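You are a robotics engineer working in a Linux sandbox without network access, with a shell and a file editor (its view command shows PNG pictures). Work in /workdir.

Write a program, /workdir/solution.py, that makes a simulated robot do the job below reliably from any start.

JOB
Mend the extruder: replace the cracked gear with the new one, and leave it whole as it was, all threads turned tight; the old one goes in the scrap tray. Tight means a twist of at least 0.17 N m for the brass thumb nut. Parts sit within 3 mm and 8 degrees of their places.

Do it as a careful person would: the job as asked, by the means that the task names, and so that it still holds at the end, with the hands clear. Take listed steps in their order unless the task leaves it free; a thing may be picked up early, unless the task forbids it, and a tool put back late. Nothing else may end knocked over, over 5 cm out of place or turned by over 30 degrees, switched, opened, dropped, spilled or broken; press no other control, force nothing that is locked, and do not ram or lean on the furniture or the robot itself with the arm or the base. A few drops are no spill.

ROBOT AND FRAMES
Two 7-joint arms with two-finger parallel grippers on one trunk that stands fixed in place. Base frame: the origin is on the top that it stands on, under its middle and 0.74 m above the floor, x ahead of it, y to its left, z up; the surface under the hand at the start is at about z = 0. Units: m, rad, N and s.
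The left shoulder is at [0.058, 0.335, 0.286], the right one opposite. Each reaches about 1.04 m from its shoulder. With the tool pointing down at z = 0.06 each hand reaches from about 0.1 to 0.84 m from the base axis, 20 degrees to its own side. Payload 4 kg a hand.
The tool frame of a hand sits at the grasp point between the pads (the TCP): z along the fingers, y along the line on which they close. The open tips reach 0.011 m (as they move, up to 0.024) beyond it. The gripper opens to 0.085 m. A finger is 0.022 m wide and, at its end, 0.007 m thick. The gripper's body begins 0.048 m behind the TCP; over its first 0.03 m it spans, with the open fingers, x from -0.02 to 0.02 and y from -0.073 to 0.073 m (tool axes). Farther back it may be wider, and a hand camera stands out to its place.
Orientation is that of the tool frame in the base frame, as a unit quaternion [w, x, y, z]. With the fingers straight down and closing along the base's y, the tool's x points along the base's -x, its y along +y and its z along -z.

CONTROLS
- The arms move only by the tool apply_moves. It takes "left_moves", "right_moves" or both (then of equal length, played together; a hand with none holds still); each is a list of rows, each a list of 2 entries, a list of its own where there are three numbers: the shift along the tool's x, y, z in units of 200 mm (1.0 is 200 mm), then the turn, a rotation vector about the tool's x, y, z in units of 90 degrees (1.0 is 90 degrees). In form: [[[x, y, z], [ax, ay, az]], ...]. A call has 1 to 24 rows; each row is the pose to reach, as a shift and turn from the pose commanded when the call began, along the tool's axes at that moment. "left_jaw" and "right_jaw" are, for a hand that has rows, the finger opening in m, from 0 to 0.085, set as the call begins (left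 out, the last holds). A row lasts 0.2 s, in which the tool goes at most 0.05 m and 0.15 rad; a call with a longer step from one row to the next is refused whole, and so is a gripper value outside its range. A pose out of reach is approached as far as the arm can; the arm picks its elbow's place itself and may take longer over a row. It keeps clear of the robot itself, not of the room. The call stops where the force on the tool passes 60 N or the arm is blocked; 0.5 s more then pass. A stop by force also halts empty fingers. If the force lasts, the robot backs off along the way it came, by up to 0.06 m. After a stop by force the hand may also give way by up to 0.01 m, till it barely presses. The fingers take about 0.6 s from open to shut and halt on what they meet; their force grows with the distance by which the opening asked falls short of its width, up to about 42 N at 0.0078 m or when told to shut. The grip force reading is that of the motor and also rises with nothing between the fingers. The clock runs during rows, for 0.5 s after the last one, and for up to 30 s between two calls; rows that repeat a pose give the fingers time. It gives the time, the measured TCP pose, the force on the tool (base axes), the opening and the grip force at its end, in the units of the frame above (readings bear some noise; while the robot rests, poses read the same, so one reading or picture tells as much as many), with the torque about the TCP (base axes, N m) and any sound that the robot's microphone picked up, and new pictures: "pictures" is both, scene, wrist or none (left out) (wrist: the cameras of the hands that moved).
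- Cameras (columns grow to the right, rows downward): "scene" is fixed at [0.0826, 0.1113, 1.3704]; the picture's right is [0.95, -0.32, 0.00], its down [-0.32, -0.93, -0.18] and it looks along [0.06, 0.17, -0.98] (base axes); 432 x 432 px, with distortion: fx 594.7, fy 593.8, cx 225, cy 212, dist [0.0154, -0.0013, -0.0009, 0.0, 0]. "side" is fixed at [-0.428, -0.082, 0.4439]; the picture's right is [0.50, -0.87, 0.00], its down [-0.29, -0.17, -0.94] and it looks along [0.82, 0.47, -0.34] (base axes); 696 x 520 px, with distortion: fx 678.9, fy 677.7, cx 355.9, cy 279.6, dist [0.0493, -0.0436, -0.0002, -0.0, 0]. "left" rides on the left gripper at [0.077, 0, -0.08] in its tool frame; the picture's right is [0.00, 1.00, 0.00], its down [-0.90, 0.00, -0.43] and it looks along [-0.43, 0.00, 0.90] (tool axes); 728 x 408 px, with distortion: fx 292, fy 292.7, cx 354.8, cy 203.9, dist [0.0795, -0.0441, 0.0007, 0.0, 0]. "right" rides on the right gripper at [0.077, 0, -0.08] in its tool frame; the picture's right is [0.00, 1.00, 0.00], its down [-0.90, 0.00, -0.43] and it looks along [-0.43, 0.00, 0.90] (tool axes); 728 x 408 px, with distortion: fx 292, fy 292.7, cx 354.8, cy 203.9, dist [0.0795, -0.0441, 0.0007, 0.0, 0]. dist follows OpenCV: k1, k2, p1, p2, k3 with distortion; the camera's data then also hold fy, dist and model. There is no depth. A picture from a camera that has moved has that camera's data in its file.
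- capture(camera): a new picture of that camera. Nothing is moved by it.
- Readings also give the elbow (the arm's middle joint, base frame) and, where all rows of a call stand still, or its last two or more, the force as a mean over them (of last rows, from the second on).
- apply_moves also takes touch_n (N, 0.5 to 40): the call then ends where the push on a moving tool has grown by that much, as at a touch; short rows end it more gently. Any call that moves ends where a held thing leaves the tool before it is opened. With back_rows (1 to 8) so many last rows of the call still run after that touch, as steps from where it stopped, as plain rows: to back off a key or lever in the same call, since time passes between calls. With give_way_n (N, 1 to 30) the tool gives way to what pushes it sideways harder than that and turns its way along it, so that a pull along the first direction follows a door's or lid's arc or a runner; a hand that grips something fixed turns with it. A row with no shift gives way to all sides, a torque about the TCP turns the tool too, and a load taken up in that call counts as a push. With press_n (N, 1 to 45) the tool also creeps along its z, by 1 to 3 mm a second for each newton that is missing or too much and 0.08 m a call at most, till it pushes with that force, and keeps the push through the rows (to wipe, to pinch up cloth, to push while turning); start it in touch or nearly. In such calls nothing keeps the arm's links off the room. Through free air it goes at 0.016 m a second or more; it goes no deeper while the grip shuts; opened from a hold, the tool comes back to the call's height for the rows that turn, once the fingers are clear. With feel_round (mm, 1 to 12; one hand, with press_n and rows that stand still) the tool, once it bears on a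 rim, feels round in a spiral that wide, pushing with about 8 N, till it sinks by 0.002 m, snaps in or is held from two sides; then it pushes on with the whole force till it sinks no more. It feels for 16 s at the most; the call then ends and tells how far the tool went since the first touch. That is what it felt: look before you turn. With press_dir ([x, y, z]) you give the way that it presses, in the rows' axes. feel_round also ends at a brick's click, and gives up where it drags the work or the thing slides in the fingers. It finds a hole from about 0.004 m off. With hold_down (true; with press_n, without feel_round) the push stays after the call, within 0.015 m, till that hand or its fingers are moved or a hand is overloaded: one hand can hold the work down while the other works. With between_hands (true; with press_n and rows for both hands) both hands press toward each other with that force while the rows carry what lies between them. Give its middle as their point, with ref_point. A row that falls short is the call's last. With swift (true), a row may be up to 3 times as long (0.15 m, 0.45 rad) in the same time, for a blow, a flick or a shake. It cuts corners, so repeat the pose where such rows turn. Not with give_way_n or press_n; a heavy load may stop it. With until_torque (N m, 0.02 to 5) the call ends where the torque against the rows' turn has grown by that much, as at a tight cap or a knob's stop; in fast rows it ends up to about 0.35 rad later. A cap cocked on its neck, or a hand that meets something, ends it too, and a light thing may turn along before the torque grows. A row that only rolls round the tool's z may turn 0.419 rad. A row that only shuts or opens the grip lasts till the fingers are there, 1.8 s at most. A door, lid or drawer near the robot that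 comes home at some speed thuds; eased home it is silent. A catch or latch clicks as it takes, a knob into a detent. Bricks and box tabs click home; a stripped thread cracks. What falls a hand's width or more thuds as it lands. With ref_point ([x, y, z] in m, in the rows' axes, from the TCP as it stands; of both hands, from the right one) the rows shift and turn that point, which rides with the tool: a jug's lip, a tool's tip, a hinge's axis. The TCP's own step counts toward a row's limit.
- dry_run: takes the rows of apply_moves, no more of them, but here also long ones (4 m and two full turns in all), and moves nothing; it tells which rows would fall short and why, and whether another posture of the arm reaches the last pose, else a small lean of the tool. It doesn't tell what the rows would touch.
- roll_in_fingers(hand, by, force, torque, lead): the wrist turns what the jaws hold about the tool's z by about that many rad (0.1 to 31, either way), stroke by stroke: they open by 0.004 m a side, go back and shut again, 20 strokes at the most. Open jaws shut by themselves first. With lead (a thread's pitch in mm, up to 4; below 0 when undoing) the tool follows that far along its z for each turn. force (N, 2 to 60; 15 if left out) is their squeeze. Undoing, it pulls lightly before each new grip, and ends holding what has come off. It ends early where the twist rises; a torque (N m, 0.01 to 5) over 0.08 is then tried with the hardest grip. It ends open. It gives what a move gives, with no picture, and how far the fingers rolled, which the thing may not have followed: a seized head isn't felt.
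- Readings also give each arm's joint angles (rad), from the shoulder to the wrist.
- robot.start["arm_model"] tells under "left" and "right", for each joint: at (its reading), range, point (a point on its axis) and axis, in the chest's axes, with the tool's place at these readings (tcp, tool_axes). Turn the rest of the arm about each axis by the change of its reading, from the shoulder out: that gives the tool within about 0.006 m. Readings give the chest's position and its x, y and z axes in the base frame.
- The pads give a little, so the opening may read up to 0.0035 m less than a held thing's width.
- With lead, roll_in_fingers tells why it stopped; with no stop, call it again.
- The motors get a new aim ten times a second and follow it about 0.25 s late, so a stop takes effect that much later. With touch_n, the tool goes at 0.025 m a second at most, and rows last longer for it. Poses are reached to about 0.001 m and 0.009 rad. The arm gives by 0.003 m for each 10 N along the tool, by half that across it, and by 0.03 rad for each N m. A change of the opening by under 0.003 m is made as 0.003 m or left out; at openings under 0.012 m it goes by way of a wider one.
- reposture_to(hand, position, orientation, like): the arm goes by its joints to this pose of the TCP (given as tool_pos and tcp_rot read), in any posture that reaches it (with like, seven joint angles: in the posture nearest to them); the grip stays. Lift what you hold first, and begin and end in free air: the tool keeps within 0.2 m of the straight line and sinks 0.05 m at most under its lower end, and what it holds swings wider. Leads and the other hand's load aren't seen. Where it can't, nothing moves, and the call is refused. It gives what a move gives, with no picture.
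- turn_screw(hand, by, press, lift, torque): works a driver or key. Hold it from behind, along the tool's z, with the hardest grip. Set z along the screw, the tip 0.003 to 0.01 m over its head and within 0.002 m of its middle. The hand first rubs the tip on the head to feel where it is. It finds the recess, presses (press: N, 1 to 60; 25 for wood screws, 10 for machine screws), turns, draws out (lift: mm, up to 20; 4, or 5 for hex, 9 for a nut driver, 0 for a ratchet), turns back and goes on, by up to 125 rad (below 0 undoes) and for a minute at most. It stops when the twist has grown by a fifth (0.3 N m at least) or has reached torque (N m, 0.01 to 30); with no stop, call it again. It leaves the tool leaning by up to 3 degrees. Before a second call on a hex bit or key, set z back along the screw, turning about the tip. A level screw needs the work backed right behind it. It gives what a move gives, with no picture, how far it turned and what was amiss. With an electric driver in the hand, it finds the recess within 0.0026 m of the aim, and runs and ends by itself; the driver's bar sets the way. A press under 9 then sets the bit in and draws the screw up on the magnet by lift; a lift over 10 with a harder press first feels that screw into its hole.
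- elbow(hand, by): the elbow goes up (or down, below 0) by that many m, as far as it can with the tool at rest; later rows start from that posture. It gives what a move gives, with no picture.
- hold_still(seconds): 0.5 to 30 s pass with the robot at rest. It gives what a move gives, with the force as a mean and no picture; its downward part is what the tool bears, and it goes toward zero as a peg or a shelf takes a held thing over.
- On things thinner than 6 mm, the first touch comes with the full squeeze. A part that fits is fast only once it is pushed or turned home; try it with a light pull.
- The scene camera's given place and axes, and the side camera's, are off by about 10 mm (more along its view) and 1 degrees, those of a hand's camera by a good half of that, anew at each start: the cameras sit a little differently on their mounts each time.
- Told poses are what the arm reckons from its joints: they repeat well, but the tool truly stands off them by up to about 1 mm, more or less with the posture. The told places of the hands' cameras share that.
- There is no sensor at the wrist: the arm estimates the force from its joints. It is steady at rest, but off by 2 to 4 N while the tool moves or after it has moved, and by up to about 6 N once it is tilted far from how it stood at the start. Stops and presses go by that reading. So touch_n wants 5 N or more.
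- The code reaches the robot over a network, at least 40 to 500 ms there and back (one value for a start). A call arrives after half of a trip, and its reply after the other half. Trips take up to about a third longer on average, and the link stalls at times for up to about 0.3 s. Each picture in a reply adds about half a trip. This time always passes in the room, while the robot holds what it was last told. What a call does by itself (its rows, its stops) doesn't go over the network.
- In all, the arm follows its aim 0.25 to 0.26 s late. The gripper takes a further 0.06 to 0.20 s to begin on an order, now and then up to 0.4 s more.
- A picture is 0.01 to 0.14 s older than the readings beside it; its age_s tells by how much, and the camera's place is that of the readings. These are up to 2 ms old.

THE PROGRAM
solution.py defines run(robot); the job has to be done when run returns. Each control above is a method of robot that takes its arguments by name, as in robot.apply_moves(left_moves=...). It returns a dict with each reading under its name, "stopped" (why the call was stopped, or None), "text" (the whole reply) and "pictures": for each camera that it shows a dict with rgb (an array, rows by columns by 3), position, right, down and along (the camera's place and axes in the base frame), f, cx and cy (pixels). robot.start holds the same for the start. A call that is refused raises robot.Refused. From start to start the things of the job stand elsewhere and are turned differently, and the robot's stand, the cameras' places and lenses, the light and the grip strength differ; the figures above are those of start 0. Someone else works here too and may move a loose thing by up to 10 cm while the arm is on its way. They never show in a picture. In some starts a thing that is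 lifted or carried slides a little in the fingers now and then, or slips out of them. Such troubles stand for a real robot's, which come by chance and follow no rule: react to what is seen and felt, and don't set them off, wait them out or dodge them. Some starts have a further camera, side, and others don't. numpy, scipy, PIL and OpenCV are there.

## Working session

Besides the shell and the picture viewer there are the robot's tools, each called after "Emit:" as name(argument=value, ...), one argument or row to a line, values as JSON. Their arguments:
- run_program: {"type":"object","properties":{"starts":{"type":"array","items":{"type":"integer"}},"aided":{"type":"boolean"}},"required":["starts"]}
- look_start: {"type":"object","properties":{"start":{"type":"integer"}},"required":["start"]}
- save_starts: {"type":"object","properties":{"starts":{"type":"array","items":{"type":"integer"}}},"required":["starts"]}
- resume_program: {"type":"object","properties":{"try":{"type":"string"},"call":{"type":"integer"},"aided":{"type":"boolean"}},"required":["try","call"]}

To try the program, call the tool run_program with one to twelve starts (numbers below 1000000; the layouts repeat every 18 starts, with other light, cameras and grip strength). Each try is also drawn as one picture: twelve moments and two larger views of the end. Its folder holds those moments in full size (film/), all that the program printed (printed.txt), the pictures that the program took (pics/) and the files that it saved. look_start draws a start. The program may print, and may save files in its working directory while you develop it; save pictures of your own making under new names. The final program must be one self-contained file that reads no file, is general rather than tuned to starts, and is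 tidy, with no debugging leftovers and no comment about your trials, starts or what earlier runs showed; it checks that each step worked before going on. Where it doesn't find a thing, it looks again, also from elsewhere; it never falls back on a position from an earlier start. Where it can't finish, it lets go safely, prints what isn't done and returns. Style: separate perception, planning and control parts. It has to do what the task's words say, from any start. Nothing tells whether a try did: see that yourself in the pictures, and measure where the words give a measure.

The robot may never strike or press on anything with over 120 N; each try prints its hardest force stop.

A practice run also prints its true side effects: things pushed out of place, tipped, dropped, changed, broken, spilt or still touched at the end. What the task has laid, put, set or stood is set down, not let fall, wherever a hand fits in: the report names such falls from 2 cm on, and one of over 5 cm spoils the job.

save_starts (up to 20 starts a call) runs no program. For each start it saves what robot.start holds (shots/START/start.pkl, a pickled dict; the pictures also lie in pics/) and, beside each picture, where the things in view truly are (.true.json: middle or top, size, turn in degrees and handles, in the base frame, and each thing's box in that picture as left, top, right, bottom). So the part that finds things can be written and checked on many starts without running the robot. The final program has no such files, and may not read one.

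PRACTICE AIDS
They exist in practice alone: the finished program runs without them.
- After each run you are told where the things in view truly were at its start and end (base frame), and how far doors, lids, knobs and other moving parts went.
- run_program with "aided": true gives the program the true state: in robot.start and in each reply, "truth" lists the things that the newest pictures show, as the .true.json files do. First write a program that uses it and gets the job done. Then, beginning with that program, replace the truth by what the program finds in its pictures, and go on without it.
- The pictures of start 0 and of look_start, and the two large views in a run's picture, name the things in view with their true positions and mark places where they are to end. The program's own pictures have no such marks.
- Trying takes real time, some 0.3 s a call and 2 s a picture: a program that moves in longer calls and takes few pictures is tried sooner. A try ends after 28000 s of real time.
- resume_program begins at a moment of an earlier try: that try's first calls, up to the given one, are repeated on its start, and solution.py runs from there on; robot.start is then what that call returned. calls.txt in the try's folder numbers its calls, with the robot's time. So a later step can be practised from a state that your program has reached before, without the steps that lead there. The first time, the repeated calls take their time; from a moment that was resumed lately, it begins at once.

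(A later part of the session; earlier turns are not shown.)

View /workdir/pics/m1.png

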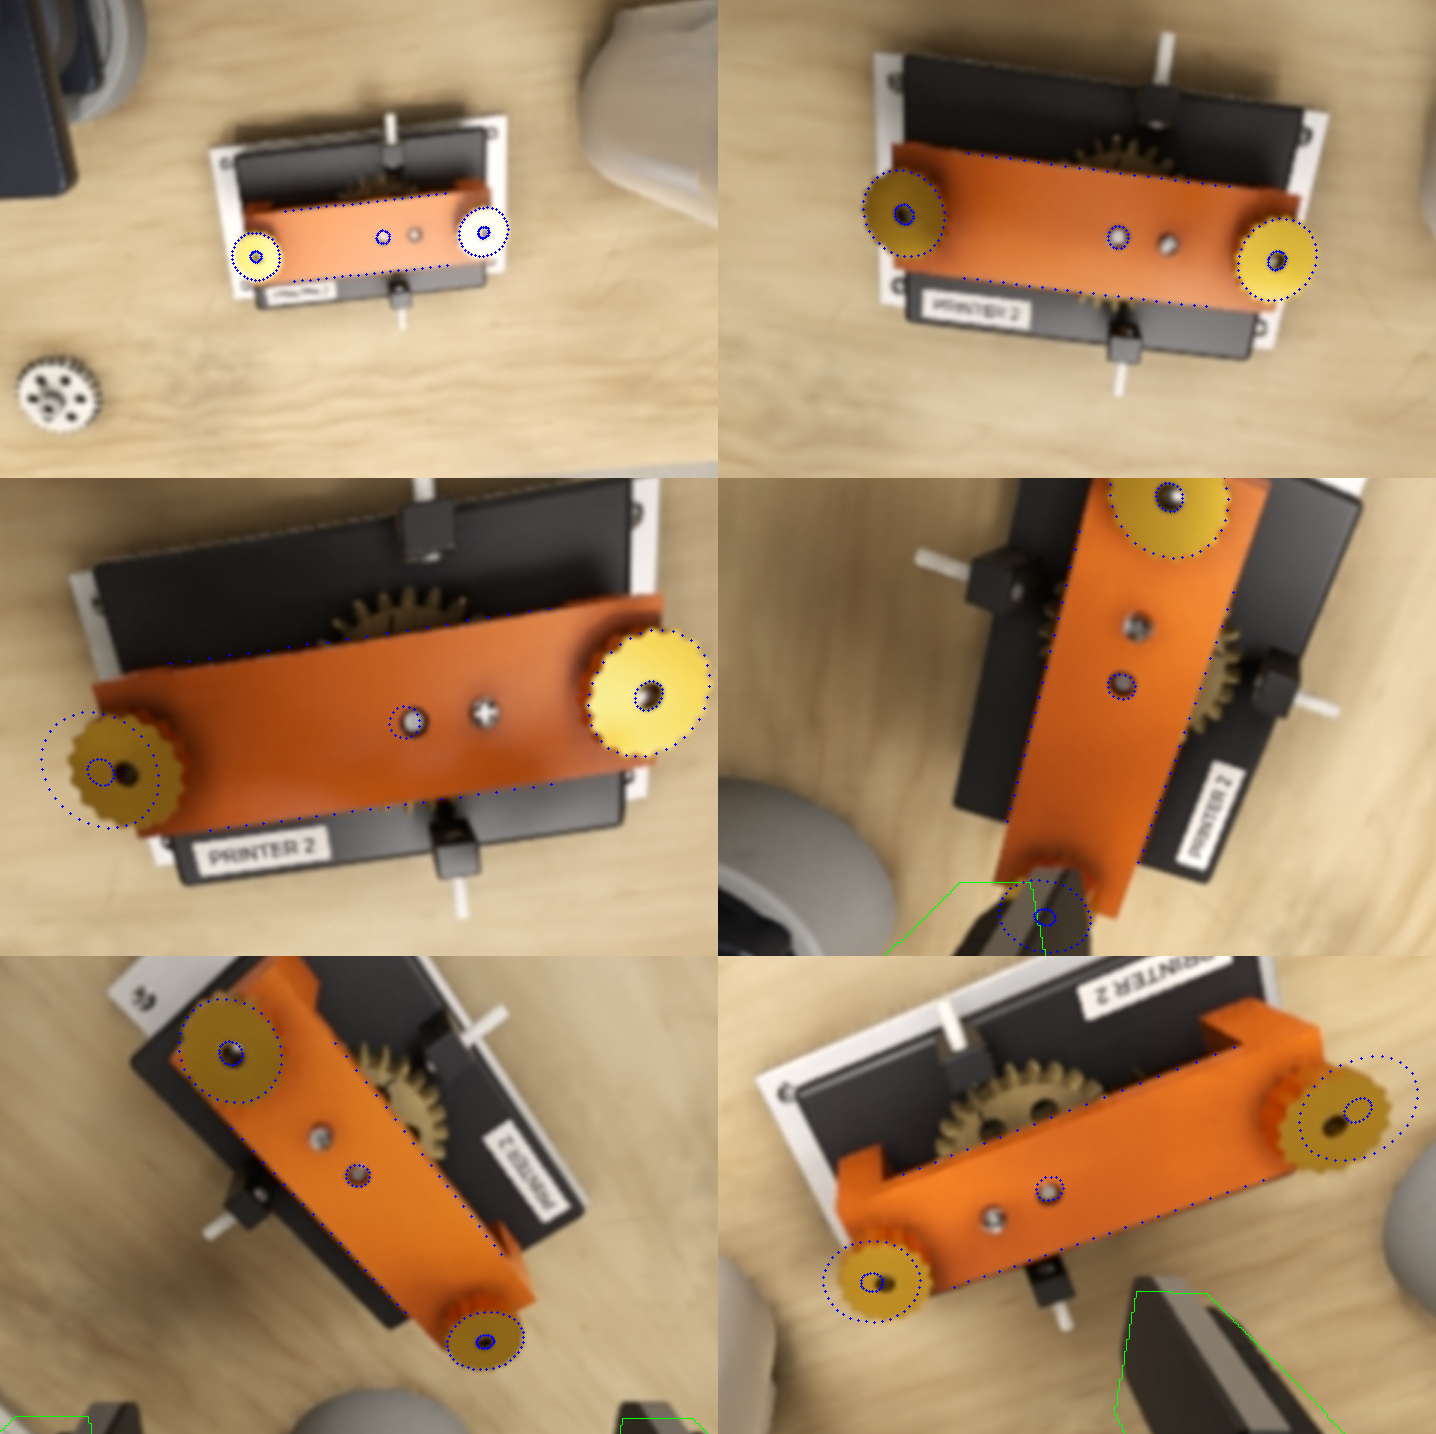

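```bash
cd /workdir && wc -l src/*.py dev/shim.py && cat build.sh && cat src/p1_geometry.py src/p2_parts.py
```

```text
  128 src/p1_geometry.py
   90 src/p2_parts.py
  303 src/p3_perception.py
  336 src/p4_planning.py
  165 src/p5_arm.py
  695 src/p6_job.py
  131 dev/shim.py
 1848 total
#!/bin/bash
# build.sh [dev]
cd /workdir; cat src/p*.py > solution.py
[ "$1" = dev ] && cat dev/shim.py >> solution.py
[ -n "$2" ] && cat "$2" >> solution.py
python -c "import ast;ast.parse(open('/workdir/solution.py').read())" && wc -l solution.py
"""Mend the extruder: exchange its cracked gear for the new one.

The file has four parts: geometry, perception, planning and control.
Lengths are in metres, angles in radians, places in the robot's base frame.
"""
import itertools
import re
from dataclasses import dataclass, field, replace

import cv2
import numpy as np
from scipy import ndimage
from scipy.spatial.transform import Rotation


class Trouble(Exception):
    """A step did not work."""


# =============================================================================
# Geometry
# =============================================================================

UP = np.array([0.0, 0.0, 1.0])
DEGREE = np.pi / 180
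FULL_TURN = 2 * np.pi


def heading(angle):
    return np.array([np.cos(angle), np.sin(angle), 0.0])


def bearing(vector):
    return float(np.arctan2(vector[1], vector[0]))


def level_distance(a, b):
    return float(np.hypot(a[0] - b[0], a[1] - b[1]))


def wrap(angle, period=FULL_TURN):
    return (angle + period / 2) % period - period / 2


def turn(vector):
    return Rotation.from_rotvec(vector).as_matrix()


def turn_z(angle):
    return turn(angle * UP)


def turn_vector(matrix):
    return Rotation.from_matrix(matrix).as_rotvec()


def ramp(value, low, high):
    return np.clip((value - low) / (high - low), 0, 1)


@dataclass(frozen=True)
class Frame:
    """A place with three axes, the columns of `axes`."""
    origin: np.ndarray
    axes: np.ndarray

    @staticmethod
    def upright(origin, yaw=0.0):
        return Frame(np.array(origin, float), turn_z(yaw))

    @property
    def yaw(self):
        return bearing(self.axes[:, 0])

    @property
    def tilt(self):
        return float(np.arccos(np.clip(self.axes[2, 2], -1, 1)))

    def outward(self, points):
        return np.asarray(points) @ self.axes.T + self.origin

    def inward(self, points):
        return (np.asarray(points) - self.origin) @ self.axes

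    def carry(self, local):
        return Frame(self.outward(local.origin), self.axes @ local.axes)

    def relate(self, other):
        return Frame(self.inward(other.origin), self.axes.T @ other.axes)

    def inverse(self):
        return Frame(-self.origin @ self.axes, self.axes.T)

    def shifted(self, shift):
        return Frame(self.origin + shift, self.axes)

    def nudged(self, change):
        """Shifted and turned along and about its own axes."""
        return self.carry(Frame(np.asarray(change[:3]), turn(change[3:])))


# A line is a list of rows: a point on it, then its direction there.

def ring(radius, z, count, centre=(0.0, 0.0), phase=0.0):
    angle = phase + np.arange(count) * FULL_TURN / count
    cos, sin = np.cos(angle), np.sin(angle)
    return np.c_[centre[0] + radius * cos, centre[1] + radius * sin, np.full(count, z), -sin, cos, 0 * sin]


def stretch(start, end, z, count):
    start, step = np.r_[start, z], np.r_[np.subtract(end, start), 0]
    share = (np.arange(count)[:, None] + 0.5) / count
    return np.c_[start + share * step, np.tile(step / np.linalg.norm(step), (count, 1))]


def outline(half_x, half_y, z, count_x, count_y):
    return np.vstack([stretch((-half_x, y), (half_x, y), z, count_x) for y in (-half_y, half_y)]
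                     + [stretch((x, -half_y), (x, half_y), z, count_y) for x in (-half_x, half_x)])


def spots(centres, radius, z):
    return np.vstack([ring(radius, z, 6, centre) for centre in centres])


def lifted(line, x, z):
    return line + [x, 0, z, 0, 0, 0]


# =============================================================================
# The parts. Each has its origin in the middle of its underside.
# =============================================================================

@dataclass(frozen=True, eq=False)
class Part:
    name: str
    size: tuple             # length, width, height
    period: float           # the turn after which it looks the same; 0 if round
    tones: tuple            # (tone, points that have it)
    surround: np.ndarray    # points that show the table when it stands there
    rims: np.ndarray        # edges that stand out in a picture
    doubt: float = 0.45     # a search's score under which it isn't there
    width: float = 0.0      # where the fingers take it
    tip_height: float = 0.0  # of the fingertips over its underside

    @property
    def radius(self):
        length, width, _ = self.size
        return length / 2 if length == width else float(np.hypot(length, width) / 2)


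PITCH = 0.0008
STUD_X = (-0.056, 0.056)
STUD_TOP = 0.082
SHAFT_X = 0.008
SHAFT_TOP = 0.071
SCREW_X = 0.0255
PLATE_TOP = 0.038
BRIDGE_TOP = 0.072
NUT_LOOSE = 0.076
GEAR_SEAT = 0.039
FLUTES = 16
FLUTE = FULL_TURN / FLUTES
TRAY_FLOOR = 0.004

NUT = Part(
    "thumb nut", (0.0238, 0.0238, 0.014), 0.0,
    tones=(("brass", np.vstack([ring(0.0055, 0.014, 8), ring(0.0095, 0.014, 12)])),
           ("pit", spots([(0, 0)], 0.0013, 0.014))),
    surround=ring(0.021, 0.007, 16),
    rims=np.vstack([ring(0.0117, 0.014, 36), ring(0.00265, 0.014, 20)]),
    width=0.024, tip_height=0.0035)

GEAR_HOLES = ring(0.0155, 0.010, 6)[:, :2]
GEAR_WEB = np.vstack([ring(0.0155, 0.010, 6, phase=30 * DEGREE), ring(0.0215, 0.010, 18)])
GEAR = Part(
    "gear", (0.056, 0.056, 0.026), 60 * DEGREE,
    tones=(("pit", spots(GEAR_HOLES, 0.002, 0.010)), ("plain", GEAR_WEB)),
    surround=ring(0.038, 0.005, 20),
    rims=np.vstack([ring(0.0037, 0.010, 14, hole) for hole in GEAR_HOLES]
                   + [ring(0.007, 0.026, 24), ring(0.003, 0.026, 14)]),
    width=0.014, tip_height=0.0145)
NEW_GEAR = replace(GEAR, name="new gear", tones=GEAR.tones + (("grey", GEAR_WEB),))
OLD_GEAR = replace(GEAR, name="cracked gear", tones=GEAR.tones + (("tan", GEAR_WEB),))

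BRIDGE_FACE = np.vstack([stretch((-0.042, y), (0.042, y), 0.034, 10) for y in (-0.014, -0.007, 0.007, 0.014)])
BRIDGE_RIMS = np.vstack([stretch((-0.042, y), (0.042, y), 0.034, 20) for y in (-0.018, 0.018)]
                        + [ring(0.0033, 0.034, 16, (SHAFT_X, 0))])
BRIDGE_ENDS = [(x, 0) for x in STUD_X]
BRIDGE = Part(
    "idler bridge", (0.126, 0.036, 0.034), FULL_TURN,
    tones=(("orange", np.vstack([BRIDGE_FACE, spots(BRIDGE_ENDS, 0.006, 0.034)])),
           ("pit", spots(BRIDGE_ENDS, 0.0015, 0.034))),
    surround=outline(0.082, 0.037, 0.017, 8, 3),
    rims=np.vstack([BRIDGE_RIMS] + [ring(0.0029, 0.034, 20, end) for end in BRIDGE_ENDS]),
    width=0.036, tip_height=0.0195)

EXTRUDER = Part(
    "extruder", (0.17, 0.12, 0.086), FULL_TURN,
    tones=(("orange", lifted(BRIDGE_FACE, 0, PLATE_TOP)),
           ("brass", lifted(NUT.tones[0][1], STUD_X[0], BRIDGE_TOP)),
           ("brass", lifted(NUT.tones[0][1], STUD_X[1], BRIDGE_TOP)),
           ("dark", np.vstack([stretch((-0.01, y), (0.06, y), PLATE_TOP, 8) for y in (-0.035, 0.035)]))),
    surround=outline(0.11, 0.078, 0.01, 10, 6),
    rims=np.vstack([lifted(BRIDGE_RIMS, 0, PLATE_TOP)] + [lifted(NUT.rims, x, 0.071) for x in STUD_X]),
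    doubt=0.15)

TRAY = Part(
    "scrap tray", (0.12, 0.11, 0.03), np.pi,
    tones=(("slate", outline(0.054, 0.049, 0.03, 8, 8)), ("slate", outline(0.03, 0.025, 0.02, 3, 3))),
    surround=outline(0.076, 0.071, 0.015, 8, 8),
    rims=outline(0.06, 0.055, 0.03, 20, 20), doubt=0.7)


def fingertip(opening):
    """How far the fingertips reach beyond the grasp point."""
    return np.sqrt(0.057 ** 2 - (opening / 2 - 0.0053) ** 2) - 0.0322
```

```bash
cd /workdir && cat src/p3_perception.py
```

```text
# =============================================================================
# Perception
# =============================================================================

WOOD_TINT = np.array([0.09, -0.19])
"""By how much the table's top differs from grey, in log(red/green) and log(blue/green)."""


class Camera:
    """What has been learnt about one camera: how it sits on its mount and how it shows the table."""

    def __init__(self):
        self.mount = np.zeros(6)
        self.wood = None
        self.calibrated = False

    def learn_colours(self, view):
        """The table's colour is the commonest one that has a grey to go with it."""
        grid = np.stack(np.meshgrid(np.arange(-0.1, 0.6, 0.004), np.arange(-0.5, 0.6, 0.004), 0), -1)[:, :, 0]
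        colours, seen = view.sample(grid)
        colours = colours[seen & (colours[..., 2] > 4.2) & (colours[..., 2] < 5.53)]
        bins = np.arange(-0.6, 0.6, 0.01)
        counts = ndimage.gaussian_filter(np.histogram2d(colours[:, 0], colours[:, 1], (bins, bins))[0], 2)
        greys = ndimage.shift(ndimage.gaussian_filter(counts, 2), WOOD_TINT / 0.01, order=1)
        likely = np.exp(-0.5 * ((bins[:-1] - WOOD_TINT[1]) / 0.15) ** 2)
        score = counts * np.sqrt(greys + 0.002 * counts.max()) * likely
        tint = bins[list(np.unravel_index(score.argmax(), score.shape))] + 0.005
        alike = colours[np.abs(colours[:, :2] - tint).max(1) < 0.05]
        self.wood = np.median(alike, 0) if len(alike) else np.r_[WOOD_TINT, 5.0]


class View:
    """One picture. `hand` and `opening` tell where the fingers hide it, if it is a hand camera's."""

    def __init__(self, picture, camera, hand=None, opening=0.0):
        self.camera = camera
        self.hand = hand
        axes = np.array([picture["right"], picture["down"], picture["along"]], float).T
        self.told = Frame(np.array(picture["position"], float), Rotation.from_matrix(axes).as_matrix())
        self.focus = np.array([picture["f"], picture.get("fy", picture["f"])])
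        self.middle = np.array([picture["cx"], picture["cy"]])
        self.distortion = np.array(picture.get("dist", np.zeros(5)), float)
        self.rgb = cv2.GaussianBlur(np.asarray(picture["rgb"], np.float32), (0, 0), 0.6)
        light = np.log(self.rgb + 8)
        self.colours = np.dstack([light[..., 0] - light[..., 1], light[..., 2] - light[..., 1], light[..., 1]])
        self.clear = np.ones(self.rgb.shape[:2], np.uint8)
        if hand is not None:
            self.hide_fingers(opening)

    @property
    def eye(self):
        return self.told.nudged(self.camera.mount)

    def hide_fingers(self, opening):
        tip = fingertip(opening)
        inner, outer = opening / 2 - 0.0015, opening / 2 + 0.009
        sections = [(tip + 0.001, 0.012, inner, outer), (tip - 0.04, 0.012, inner, outer + 0.006),
                    (tip - 0.045, 0.015, inner, outer + 0.02), (-0.055, 0.02, inner, 0.075)]
        for side, k in itertools.product((-1, 1), range(len(sections) - 1)):
            corners = [(x, side * y, z) for z, half, near, far in sections[k:k + 2]
                       for x in (-half, half) for y in (near, far)]
            self.paint(self.clear, self.hand.outward(corners), 0)

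    def paint(self, mask, corners, value):
        if (self.eye.inward(corners)[:, 2] > 0.01).all():
            pixels = np.clip(self.project(corners), -3000, 3000)
            cv2.fillConvexPoly(mask, cv2.convexHull(np.round(pixels).astype(np.int32)), value)

    def project(self, points, eye=None):
        local = (eye or self.eye).inward(points)
        flat = local[..., :2] / np.maximum(local[..., 2:], 1e-4)
        x, y = flat[..., 0], flat[..., 1]
        k1, k2, p1, p2, k3 = self.distortion
        square = np.minimum(x * x + y * y, 2.0)
        gain = 1 + square * (k1 + square * (k2 + square * k3))
        bent = np.stack([x * gain + 2 * p1 * x * y + p2 * (square + 2 * x * x),
                         y * gain + p1 * (square + 2 * y * y) + 2 * p2 * x * y], -1)
        return np.clip(bent * self.focus + self.middle, -1e4, 1e4)

    def pixel_size(self, point):
        return max(self.eye.inward(point)[2], 0.05) / self.focus[0]

    @staticmethod
    def read(image, pixels, mode=cv2.INTER_LINEAR):
        return cv2.remap(image, pixels.astype(np.float32), None, mode)

    def sample(self, grid):
        """The colours at a grid of points, and which of the points are in sight."""
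        pixels = self.project(grid)
        return self.read(self.colours, pixels), self.read(self.clear, pixels, cv2.INTER_NEAREST) > 0

    def tone(self, name, colours, cell=None):
        """How well colours fit a named tone, from 0 to 1."""
        red, blue, light = np.moveaxis(colours - self.camera.wood.astype(np.float32), -1, 0)
        warmth = 1 + 2.04 * red - 4.3 * blue
        hue = 0.9 * red + 0.43 * blue
        redness = hue + 0.025 * (warmth - 1)
        glare = min(0.24, 5.56 - float(self.camera.wood[2]))
        if name in ("pit", "plain"):
            span = 2 * int(0.0055 / cell) + 1
            hollow = cv2.morphologyEx(light, cv2.MORPH_BLACKHAT, cv2.getStructuringElement(cv2.MORPH_ELLIPSE, (span, span)))
            pit = ramp(hollow, 0.08, 0.45)
            return pit if name == "pit" else 1 - pit
        return {
            "wood": lambda: (ramp(warmth, 0.3, 0.55) * ramp(warmth, 3.0, 2.2) * ramp(np.abs(hue), 0.11, 0.07)
                             * ramp(light, -1.4, -1.0)),
            "orange": lambda: ramp(redness, 0.04, 0.11) * ramp(warmth, 0.7, 1.3),
            "brass": lambda: np.maximum(ramp(redness, -0.01, -0.07) * ramp(warmth, 0.7, 1.3),
                                        0.8 * ramp(light, glare - 0.08, glare)),
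            "grey": lambda: ramp(warmth, 0.8, 0.45) * ramp(light, -1.0, -0.6),
            "tan": lambda: ramp(warmth, 0.5, 0.9) * ramp(hue, 0.2, 0.1),
            "slate": lambda: ramp(warmth, 0.6, 0.25) * ramp(light, 0.35, 0.1) * ramp(light, -2.0, -1.6),
            "dark": lambda: ramp(light, -0.15, -0.45),
        }[name]()


UNSEEN = 0.35
"""How well a point that is out of sight counts as fitting any tone."""


@dataclass
class Sighting:
    frame: Frame
    score: float


def search(view, part, centre, reach, on_table=True, avoid=()):
    """The upright pose within `reach` of `centre`, at its height, at which the part's tones fit best.

    `avoid` lists (place, radius) where it is not to be looked for."""
    cell = max(0.7 * view.pixel_size(centre), part.radius / 50, reach / 400)
    tones = part.tones + ((("wood", part.surround),) if on_table else ())
    margin = int(max(np.hypot(points[:, 0], points[:, 1]).max() for _, points in tones) / cell) + 2
    half = int(reach / cell) + 1 + margin
    steps = np.arange(-half, half + 1) * cell
    grid = np.stack(np.meshgrid(steps, steps, 0, indexing="ij"), -1)[:, :, 0] + centre
    span = min(part.period, np.pi)
    yaws = np.arange(0, span, min(1.5 * cell / part.radius, 5 * DEGREE)) if span else np.zeros(1)

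    promise = (np.linalg.norm(grid - centre, axis=-1) <= reach).astype(np.float32)
    for place, radius in avoid:
        promise *= np.linalg.norm((grid - place)[..., :2], axis=-1) > radius
    samples = {z: view.sample(grid + z * UP) for z in {points[0, 2] for _, points in tones}}
    layers = []
    for name, points in tones:
        colours, seen = samples[points[0, 2]]
        layer = np.where(seen, view.tone(name, colours, cell), UNSEEN).astype(np.float32)
        cells = np.round([points[:, :3] @ turn_z(yaw).T / cell for yaw in yaws]).astype(int)
        kernel = np.zeros((2 * margin + 1,) * 2, np.float32)
        np.add.at(kernel, (cells[..., 0] + margin, cells[..., 1] + margin), 1 / cells[..., 0].size)
        promise *= cv2.filter2D(layer * seen, -1, kernel) + 0.01
        layers.append((layer.ravel(), cells[..., 0] * len(steps) + cells[..., 1]))

    count = min(2500, int((promise > 0).sum()))
    if not count:
        return Sighting(Frame.upright(centre), 0.0)
    places = np.argpartition(-promise.ravel(), count)[:count]
    scores = np.prod([[layer[places[:, None] + offsets].mean(1) for offsets in by_yaw] for layer, by_yaw in layers], 0)
    best_yaw, best_place = np.unravel_index(scores.argmax(), scores.shape)
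    points = grid.reshape(-1, 3)[places]
    peak = ((scores[best_yaw] >= 0.95 * scores.max())
            & (np.linalg.norm(points - points[best_place], axis=1) < part.radius / 3))
    return Sighting(Frame.upright(points[peak].mean(0), yaws[best_yaw]), float(scores.max()))


def face_bridge(view, frame, top):
    """Of the bridge's two ways round, the one with the shaft's hole and the screw where they are seen."""
    marks = spots([(SHAFT_X, 0), (SCREW_X, 0)], 0.0015, top)[:, :3]
    ways = [frame, frame.nudged([0, 0, 0, 0, 0, np.pi])]
    return min(ways, key=lambda way: view.tone("orange", view.sample(way.outward(marks)[None])[0]).sum())


def find_edges(view, rims, frame, eye, span):
    """For each point of the rims the strongest edge within `span` pixels across it."""
    points = frame.outward(rims[:, :3])
    pixels = view.project(points, eye)
    along = view.project(points + 1e-4 * rims[:, 3:] @ frame.axes.T, eye) - pixels
    across = np.c_[along[:, 1], -along[:, 0]] / (np.linalg.norm(along, axis=1, keepdims=True) + 1e-12)
    offsets = np.arange(-span - 1, span + 1.01, 0.5)
    track = pixels[:, None] + offsets[None, :, None] * across[:, None]
    profile = view.read(view.rgb, track)
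    clear = view.read(view.clear, track, cv2.INTER_NEAREST)
    slope = np.linalg.norm(profile[:, 2:] - profile[:, :-2], axis=2) * clear[:, 2:] * clear[:, :-2]
    offsets = offsets[1:-1]
    peak = np.argmax((slope * np.exp(-0.5 * (offsets / span) ** 2))[:, 1:-1], 1) + 1
    before, top, after = (slope[np.arange(len(peak)), peak + k] for k in (-1, 0, 1))
    offset = offsets[peak] + 0.25 * (before - after) / np.minimum(before - 2 * top + after, -1e-6)
    seen = clear[:, clear.shape[1] // 2 - 2:clear.shape[1] // 2 + 3].all(1)
    found = seen & (top >= before) & (top >= after) & (top > 6)
    return pixels + offset[:, None] * across, across, found, seen


# How far a thing may be expected to shift along and turn about its own axes.
ON_A_LEVEL = np.array([0.01, 0.01, 0, 0, 0, 0.2])
IN_THE_AIR = np.array([0.01, 0.01, 0.01, 0.03, 0.03, 0.2])
IN_THE_FINGERS = np.array([0.003, 0.0005, 0.001, 0, 0.03, 0.01])
MOUNT_PLAY = np.array([0.005, 0.005, 0.007, 0.01, 0.01, 0.01])


def settle(misses, values, scatter, outlier):
    """Robust least squares on pixel misses, with a unit prior on each value."""
    for _ in range(5):
        miss = misses(values)
        slopes = np.array([(misses(values + step) - miss) / 1e-4 for step in 1e-4 * np.eye(len(values))])
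        weighted = slopes / (1 + (miss / outlier) ** 2) / scatter ** 2
        values = values - np.linalg.solve(weighted @ slopes.T + np.eye(len(values)), weighted @ miss + values)
    return values


def edge_misses(view, part, frame, eye, edges):
    pixels, across, found, _ = edges
    return ((view.project(frame.outward(part.rims[:, :3]), eye) - pixels) * across).sum(1)[found]


def fit(view, part, frame, play=ON_A_LEVEL, spans=(3, 2, 2), pivot=None):
    """Refines a part's pose so that its rims lie on edges; `play` is along the axes of `pivot`.

    The score is the share of the rims in sight that ends on an edge."""
    free, eye, pivot = np.flatnonzero(play), view.eye, pivot or frame
    local = pivot.relate(frame)

    def pose(values):
        return pivot.nudged(np.bincount(free, values, 6) * play).carry(local)

    values = np.zeros(len(free))
    for span in spans:
        edges = find_edges(view, part.rims, pose(values), eye, span)
        values = settle(lambda v: edge_misses(view, part, pose(v), eye, edges), values, 1.5, span / 4)
    close = (np.abs(edge_misses(view, part, pose(values), eye, edges)) < 0.8).sum()
    return Sighting(pose(values), close / max(edges[3].sum(), 0.4 * len(part.rims)))


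def locate(view, part, centre, reach, on_table=True, avoid=()):
    """A part's pose from a hand camera's picture, or None."""
    rough = search(view, part, centre, reach, on_table, avoid)
    if rough.score < part.doubt:
        return None
    frame = rough.frame
    if part.period == FULL_TURN:
        frame = face_bridge(view, frame, BRIDGE_TOP if part is EXTRUDER else part.size[2])
    if view.camera.calibrated:
        fine = fit(view, part, frame, spans=(4, 3, 2, 2))
    else:
        fine = fit(view, part, frame, IN_THE_AIR, (10, 6, 3, 2) if part.radius > 0.05 else (4, 3, 2, 2))
    return fine if fine.score > 0.4 else None


def locate_in_hand(view, part, in_hand):
    """How a held part lies in the hand now, given how it lay: it may have slid along and turned between the pads."""
    pads = view.hand.nudged([0, 0, fingertip(part.width) - 0.005, 0, 0, 0])
    local = pads.relate(view.hand.carry(in_hand))

    def attempt(along, down, tilt):
        start = pads.nudged([along, 0, down, 0, tilt, 0]).carry(local)
        return fit(view, part, start, IN_THE_FINGERS, (3, 2, 2), pads)

    best = attempt(0, 0, 0)
    if best.score < 0.5:
        tries = itertools.product(np.arange(-3, 4) * 0.002, (0, 0.003), np.arange(-2, 3) * 7 * DEGREE)
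        best = max([best] + [attempt(*start) for start in tries], key=lambda sighting: sighting.score)
    return Sighting(view.hand.relate(best.frame), best.score)


def calibrate(views, part, sightings, level):
    """Finds how the camera sits on its mount from views of one upright part, and returns that part's pose."""
    camera, first = views[0].camera, sightings[0].frame
    start = Frame.upright([*first.origin[:2], level], first.yaw)
    edges = []
    for view, sighting in zip(views, sightings):
        frame = sighting.frame
        surplus = frame.yaw - start.yaw - wrap(frame.yaw - start.yaw, part.period or 1e-9)
        edges.append(find_edges(view, part.rims, frame.nudged([0, 0, 0, 0, 0, -surplus]), view.eye, 2))

    def unpack(values):
        return start.nudged(np.bincount([0, 1, 5], values[:3], 6) * 2 * ON_A_LEVEL), values[3:] * MOUNT_PLAY

    def misses(values):
        frame, mount = unpack(values)
        return np.concatenate([edge_misses(view, part, frame, view.told.nudged(mount), found)
                               for view, found in zip(views, edges)])

    values = np.zeros(9)
    for outlier in (30, 3, 1):
        values = settle(misses, values, 2.5, outlier)
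    if np.median(np.abs(misses(values))) > 1.5:
        return None
    frame, camera.mount = unpack(values)
    camera.calibrated = True
    return frame


def flute_angle(view, frame):
    """The bearing of one of a nut's flutes, and how plainly they show, from 0 to 1."""
    top = NUT.size[2]
    face, _ = view.sample(frame.outward(ring(0.007, top, 36)[:, :3])[None])
    rim = ring(0.0113, top, 10 * FLUTES)[:, :3]
    colours, seen = view.sample(frame.outward(rim)[None])
    unlike = np.minimum(np.linalg.norm((colours[0] - np.median(face[0], 0)) * [1, 1, 0.5], axis=1), 0.5)
    ripple = (ndimage.uniform_filter1d(unlike, 10, mode="wrap") - unlike) * ndimage.minimum_filter1d(seen[0], 10, mode="wrap")
    wave = ripple @ np.exp(1j * FLUTES * np.arctan2(rim[:, 1], rim[:, 0]))
    return frame.yaw + np.angle(wave) / FLUTES, abs(wave) / (np.abs(ripple).sum() + 1e-9)
```

```bash
cd /workdir && cat src/p4_planning.py
```

```text
# =============================================================================
# Planning
#
# A stance is a hand's pose as five numbers: the grasp point's x, y and z, the
# bearing at which the hand's camera stands (yaw), and the lean about the line
# on which the fingers close, positive with the wrist toward the camera.
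# =============================================================================

FINGERS_DOWN = np.diag([1.0, -1.0, -1.0])
HAND_LENGTH = 0.3095
LEANS = np.array([0, 10, -10, 20, -20, 30, -30]) * DEGREE
HOVER = 0.07
ABOVE_ALL = 0.34
FINGER_ROOM = 0.011
POST = (((0, 0, 0), (0, 0, 0.04), 0.052), ((0.035, 0, 0.095), (-0.07, 0, 0.095), 0.036),
        ((0, 0, 0.1), (-0.165, 0, 0.7), 0.026))


def tool_axes(stances):
    return Rotation.from_euler("ZY", np.reshape(stances, (-1, 5))[:, 3:]).as_matrix() @ FINGERS_DOWN


def tool_frame(stance):
    return Frame(np.array(stance[:3]), tool_axes(stance)[0])


def stance_of(frame, near_yaw):
    yaw = bearing(frame.axes[:, 1]) + np.pi / 2
    return np.r_[frame.origin, near_yaw + wrap(yaw - near_yaw), np.arcsin(-frame.axes[2, 0])]


def raised(stance, by):
    return stance + [0, 0, by, 0, 0]


def grip_stance(part, base, yaw, lean):
    """The stance that holds an upright part whose underside's middle is at `base`; all may be arrays."""
    base, yaw = np.asarray(base), np.asarray(yaw)
    behind = fingertip(part.width) - 0.005
    height = part.tip_height + 0.005 * np.cos(lean) + 0.011 * abs(np.sin(lean)) + behind * np.cos(lean)
    aside = behind * np.sin(lean)
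    return np.stack(np.broadcast_arrays(base[..., 0] + aside * np.cos(yaw), base[..., 1] + aside * np.sin(yaw),
                                        base[..., 2] + height, yaw, lean), -1)


def placing_stance(in_hand, base, yaw):
    """The stance that holds a part upright at `base`, given how it lies in the hand."""
    up = in_hand.axes[:, 2]
    stance = np.array([0, 0, 0, yaw, np.arctan2(-up[0], -up[2])])
    stance[:3] = base - tool_axes(stance)[0] @ in_hand.origin
    return stance


def yaw_lead(in_hand):
    """The hand's yaw less that of the part that it holds."""
    return -tool_frame(placing_stance(in_hand, np.zeros(3), 0.0)).carry(in_hand).yaw


def between(start, end, step, turn_step):
    """Stances from after `start` up to `end`, no farther apart than the steps."""
    change = np.asarray(end) - start
    count = int(np.ceil(max(np.linalg.norm(change[:3]) / step, np.linalg.norm(change[3:]) / turn_step, 1e-9)))
    return start + np.arange(1, count + 1)[:, None] / count * change


def passes(track, stance):
    miss = track - stance
    return bool(((np.linalg.norm(miss[:, :3], axis=1) < 0.02) & (np.linalg.norm(miss[:, 3:], axis=1) < 0.2)).any())


def hand_balls(opening):
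    """The hand as balls in its own frame: x, y, z, radius."""
    balls = [(0, 0, z, 0.044) for z in np.arange(-0.11, -0.32, -0.04)] + [(0.064, 0, -0.095, 0.024), (0.04, 0, -0.12, 0.026)]
    for side in (-1, 1):
        balls += [(0, side * (opening / 2 + 0.002), fingertip(opening) - 0.01, 0.01),
                  (0, side * (opening / 2 + 0.008), -0.012, 0.014),
                  (0, side * (opening / 2 + 0.016), -0.038, 0.017), (0, side * (0.035 + 0.11 * opening), -0.065, 0.018)]
    return np.array(balls)


def part_balls(part, in_hand):
    """A held part as balls in the hand's frame."""
    length, width, height = part.size
    radius = height / 2
    centres = outline(length / 2 - radius, width / 2 - radius, radius, 4 if length > width else 2, 1)[:, :3]
    return np.c_[in_hand.outward(centres), np.full(len(centres), radius)]


def segment_distance(points, start, end):
    start, along = np.asarray(start, float), np.subtract(end, start)
    share = np.clip((points - start) @ along / (along @ along), 0, 1)
    return np.linalg.norm(points - start - share[..., None] * along, axis=-1)


@dataclass(eq=False)
class Thing:
    """A part and where it is believed to be; `in_the_way` while it stands on the table by itself."""
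    part: Part
    frame: Frame
    in_the_way: bool = True

    def distance(self, points):
        length, width, height = self.part.size
        local = self.frame.inward(points)
        if length == width:
            level = np.maximum(np.hypot(local[..., 0], local[..., 1]) - length / 2, 0)
        else:
            level = np.linalg.norm(np.maximum(np.abs(local[..., :2]) - [length / 2, width / 2], 0), axis=-1)
        return np.hypot(level, np.maximum(local[..., 2] - height, 0))

    def corners(self, margin=0.0):
        length, width, height = self.part.size
        return self.frame.outward(list(itertools.product((-length / 2 - margin, length / 2 + margin),
                                                         (-width / 2 - margin, width / 2 + margin), (0, height))))


class Space:
    """Where there is room: air through which a camera has seen the table, and bare places on the table."""
    LOW = np.array([-0.3, -0.6, 0.005])
    SHAPE = (110, 145, 30)
    CELL = 0.01

    def __init__(self):
        self.cells = self.LOW + self.CELL * np.moveaxis(np.indices(self.SHAPE), 0, -1)
        self.air = np.zeros(self.SHAPE, bool)
        self.bare = np.zeros(self.SHAPE[:2], bool)
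        self.depth = self.elbow_room = None

    def absorb(self, view, things):
        wood = (view.tone("wood", view.colours) > 0.5).astype(np.uint8) * view.clear
        wood = cv2.morphologyEx(wood, cv2.MORPH_OPEN, np.ones((5, 5), np.uint8))
        self.bare |= view.read(wood, view.project(self.cells[:, :, 0] * [1, 1, 0]), cv2.INTER_NEAREST) > 0
        for thing in things:
            view.paint(wood, thing.corners(0.008), 1)
        pixels = view.project(self.cells.reshape(-1, self.SHAPE[2], 3))
        self.air |= view.read(wood * view.clear, pixels, cv2.INTER_NEAREST).reshape(self.SHAPE) > 0
        self.depth = None

    def refresh(self, body):
        """Measures the room at each cell. What is unseen counts as an obstacle if it is of some size and stands."""
        if self.depth is None:
            air = self.air.copy()
            for start, end, radius in body:
                air |= segment_distance(self.cells, start, end) < radius + 0.03
            blobs, _ = ndimage.label(ndimage.binary_opening(~air, np.ones((3, 3, 3))))
            air = ~np.isin(blobs, np.setdiff1d(blobs[:, :, 0], 0))
            air = np.pad(air, ((0, 0), (0, 0), (0, 8)), constant_values=True)
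            self.depth = self.CELL * (ndimage.distance_transform_edt(air) - ndimage.distance_transform_edt(~air))
            self.elbow_room = self.CELL * (ndimage.distance_transform_edt(self.bare) - 0.5)

    def lookup(self, table, points):
        index = np.moveaxis((points - self.LOW) / self.CELL, -1, 0)
        return ndimage.map_coordinates(table, index[:table.ndim], order=1, mode="nearest")


@dataclass
class Grip:
    """How a hand is to hold a part: one lean, and a yaw at each place where it has to be."""
    side: str
    lean: float
    yaws: list
    cost: float


@dataclass
class Stroke:
    """The yaws between which a hand can turn a nut."""
    lean: float
    low: float
    high: float
    pace: float


BARRED = 50.0


class Planner:
    def __init__(self, shoulders):
        self.shoulders = shoulders
        self.space = Space()
        self.things = []
        self.limbs = {side: [] for side in shoulders}
        self.body = list(POST) + [(shoulder * [1, 1, 0], shoulder + 0.02 * UP, 0.047) for shoulder in shoulders.values()]

    def facing(self, side, point):
        return bearing(np.asarray(point)[:3] - self.shoulders[side])

    def yaws(self, side, point, step=15 * DEGREE):
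        return self.facing(side, point) + np.arange(-np.pi, np.pi + 1e-6, step)

    def strain(self, side, stances, balls, ignore=()):
        """For each stance how near it is to each limit: 0 with room to spare, 1 at the limit.

        The limits are the robot's own body, reach, the wrist's twist, known things and unseen space."""
        self.space.refresh(self.body)
        shape, stances = np.shape(stances)[:-1], np.reshape(stances, (-1, 5))
        axes = tool_axes(stances)
        points = stances[:, None, :3] + np.einsum("mij,nj->mni", axes, balls[:, :3])

        def gap(distances):
            return (np.min(distances, 0) - balls[:, 3]).min(1) if len(distances) else np.ones(len(stances))

        others = [limb for other, limbs in self.limbs.items() if other != side for limb in limbs]
        body = gap([segment_distance(points, start, end) - radius for start, end, radius in self.body + others])
        things = gap([thing.distance(points) for thing in self.things if thing.in_the_way and thing not in ignore])
        unseen = gap([self.space.lookup(self.space.depth, points)])
        wrist = stances[:, :3] - HAND_LENGTH * axes[:, :, 2] - self.shoulders[side]
        reach = np.linalg.norm(wrist, axis=1)
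        twist = np.abs(stances[:, 3] - np.arctan2(wrist[:, 1], wrist[:, 0]))
        terms = [(0.045 - body) / 0.024, np.maximum(reach - 0.66, 0.32 - reach) / 0.055, (twist / DEGREE - 140) / 40,
                 (0.02 - things) / 0.018, (0.04 - unseen) / 0.03]
        return np.maximum(np.stack(terms, -1), 0).reshape(*shape, -1)

    def cost(self, side, stances, balls, ignore=()):
        strain = self.strain(side, stances, balls, ignore)
        return (np.minimum(strain, 1) ** 2 + 2 * np.clip(strain - 1, 0, 4)).sum(-1) + BARRED * (strain[..., :3] > 1).any(-1)

    def visit_cost(self, side, part, base, yaws, lean, ignore):
        """What it costs to come down on a part from above."""
        stances = grip_stance(part, base, yaws, lean)
        balls = hand_balls(part.width + FINGER_ROOM)
        return np.maximum(self.cost(side, stances, balls, ignore), self.cost(side, raised(stances, HOVER), balls, ignore))

    def grip_yaws(self, side, part, frame, flip):
        yaws = self.yaws(side, frame.origin)
        if part.period < FULL_TURN:
            return yaws
        middle = self.facing(side, frame.origin)
        return np.array([middle + wrap(frame.yaw + flip - middle)])

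    def grips(self, part, places, sides=("left", "right"), leans=LEANS):
        """The grips that serve at all places, best first. A place is a frame and the things to ignore there."""
        grips = []
        for side, lean, flip in itertools.product(sides, leans, (0, np.pi) if part.period == FULL_TURN else (0,)):
            yaws, total = [], 2.5 * abs(lean) + 4 * lean ** 2
            for frame, ignore in places:
                options = self.grip_yaws(side, part, frame, flip)
                costs = self.visit_cost(side, part, frame.origin, options, lean, ignore)
                costs = costs + 0.03 * np.abs(options - (yaws[-1] if yaws else self.facing(side, frame.origin)))
                yaws.append(options[costs.argmin()])
                total += costs.min()
            if total < BARRED:
                grips.append(Grip(side, lean, yaws, total))
        return sorted(grips, key=lambda grip: grip.cost)

    def strokes(self, side, base, ignore):
        """The ways to turn a nut whose underside is at `base`, fastest first."""
        balls, strokes = hand_balls(NUT.width + FINGER_ROOM), []
        for lean in np.arange(-30, 31, 5) * DEGREE:
            yaws = self.yaws(side, base, 4 * DEGREE)
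            stances = grip_stance(NUT, base, yaws, lean)
            strain = np.maximum(self.strain(side, stances, balls, ignore), self.strain(side, raised(stances, 0.03), balls, ignore))
            for limits, doubt in ((5, 1), (3, 10)):
                runs, count = ndimage.label((strain[:, :limits] <= 1).all(1))
                for run in range(1, count + 1):
                    inside = np.flatnonzero(runs == run)
                    while len(inside) > (36 if abs(lean) > DEGREE else 50):
                        inside = inside[1:] if strain[inside[0]].sum() > strain[inside[-1]].sum() else inside[:-1]
                    width = yaws[inside[-1]] - yaws[inside[0]]
                    if width > 35 * DEGREE:
                        pace = (2.5 / width + (2.9 if abs(lean) > DEGREE else 1.0)) * (1 + abs(lean)) * doubt
                        strokes.append(Stroke(lean, yaws[inside[0]], yaws[inside[-1]], pace))
        return sorted(strokes, key=lambda stroke: stroke.pace)

    def parking(self, thing, holds, near, shun=()):
        """Places on the table for a thing, best first, each as a frame and the first hold's yaw there.

        A hold is a side, a lean and, for a long part, the hand's yaw less the part's."""
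        self.space.refresh(self.body)
        part = thing.part
        length, width, _ = part.size
        steps = np.arange(-0.44, 0.45, 0.02)
        bases = np.array([(near[0] + x, near[1] + y, 0) for x in steps for y in steps])
        for place in shun:
            bases = bases[np.linalg.norm(bases - place * [1, 1, 0], axis=1) > 0.05]
        side, _, offset = holds[0]
        turns = np.arange(0, FULL_TURN, 15 * DEGREE) if length > width else [0.0]
        found = []
        for yaw in turns:
            cores = bases[:, None] + np.linspace(-1, 1, 3)[:, None] * (length - width) / 2 * heading(yaw)
            room = self.space.lookup(self.space.elbow_room, cores)
            for other in self.things:
                if other.in_the_way and other is not thing:
                    room = np.minimum(room, other.distance(cores) - 0.008)
            room = room.min(1) - width / 2
            costs = 4 * np.linalg.norm(bases - near * [1, 1, 0], axis=1) + 2 * ramp(room, 0.04, 0.012) ** 2
            chosen = np.flatnonzero(room > 0.012)
            chosen = chosen[np.argsort(costs[chosen])[:500 // len(turns) + 40]]
            if not len(chosen):
                continue
            places, costs, first = bases[chosen], costs[chosen], None
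            for side, lean, offset in holds:
                middle = np.array([[self.facing(side, place)] for place in places])
                yaws = middle + (wrap(yaw + offset - middle) if length > width else np.arange(-165, 166, 30) * DEGREE)
                visits = self.visit_cost(side, part, places[:, None], yaws, lean, [thing])
                costs = costs + visits.min(1)
                first = yaws[np.arange(len(yaws)), visits.argmin(1)] if first is None else first
            found += [(cost, Frame.upright(place, yaw), hand) for cost, place, hand in zip(costs, places, first)]
        return [(frame, hand) for cost, frame, hand in sorted(found, key=lambda entry: entry[0]) if cost < BARRED]

    def vantages(self, side, target, height, balls, ahead=0.015, leans=(0.0,)):
        """Stances `height` over a target that lies about `ahead` on the camera's side, with their costs, best first."""
        stances, extra = [], []
        for lean, more, aside, yaw in itertools.product(leans, (-0.02, 0, 0.04), (-0.05, 0, 0.05), self.yaws(side, target)):
            point = target + height * UP - (ahead + more - height * np.tan(lean)) * heading(yaw)
            stances.append([*(point + aside * heading(yaw + np.pi / 2)), yaw, lean])
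            extra.append(6 * abs(more) + 6 * abs(aside) + 2 * abs(lean))
        stances = np.array(stances)
        costs = self.cost(side, stances, balls) + extra
        order = [k for k in np.argsort(costs) if costs[k] < BARRED]
        return stances[order], costs[order]

    def routes(self, side, start, end, balls):
        """Ways from one stance to another, best first, each as its corners and as a track of stances."""
        line = (end - start)[:3] * [1, 1, 0]
        along = heading(bearing(line))
        across = np.cross(UP, along)
        lowest = min(start[2], end[2])
        routes = [[end]]
        for height in {start[2], end[2], max(start[2], end[2]) + 0.03, *np.maximum(lowest, (0.18, 0.26, ABOVE_ALL))}:
            first, last = raised(start, height - start[2]), raised(end, height - end[2])
            routes += [[first, last, end], [first, end], [last, end]]
            for aside, ahead, share in itertools.product((-0.16, -0.08, -0.03, 0, 0.03, 0.08, 0.16), (-0.08, 0, 0.08), (0, 0.5, 1)):
                via = (first + last) / 2 + np.r_[aside * across + ahead * along, 0, 0]
                corners = [np.r_[via[:3], first[3:]], np.r_[via[:3], last[3:]]] if share == 0.5 else \
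                    [np.r_[via[:3], first[3:] + share * (last - first)[3:]]]
                routes.append([first, *corners, last, end])
                if share and abs(start[2] - end[2]) > 0.1:
                    routes += [[first, *corners, end], [*corners, last, end]]
        tracks = [np.vstack([between(a, b, 0.025, 0.25) for a, b in zip([start] + route, route)]) for route in routes]
        strain = self.strain(side, np.vstack(tracks + [start, end]), balls)
        excess = np.maximum(strain[:-2] - np.maximum(strain[-2:].max(0) + 0.02, 0.4), 0).sum(1)
        costs = [0.02 * len(track) + 0.01 * len(route) + 6 * part.max() + 0.3 * part.sum()
                 for route, track, part in zip(routes, tracks, np.split(excess, np.cumsum([len(t) for t in tracks])))]
        return [(routes[k], tracks[k]) for k in np.argsort(costs) if costs[k] < min(costs) + 6]
```

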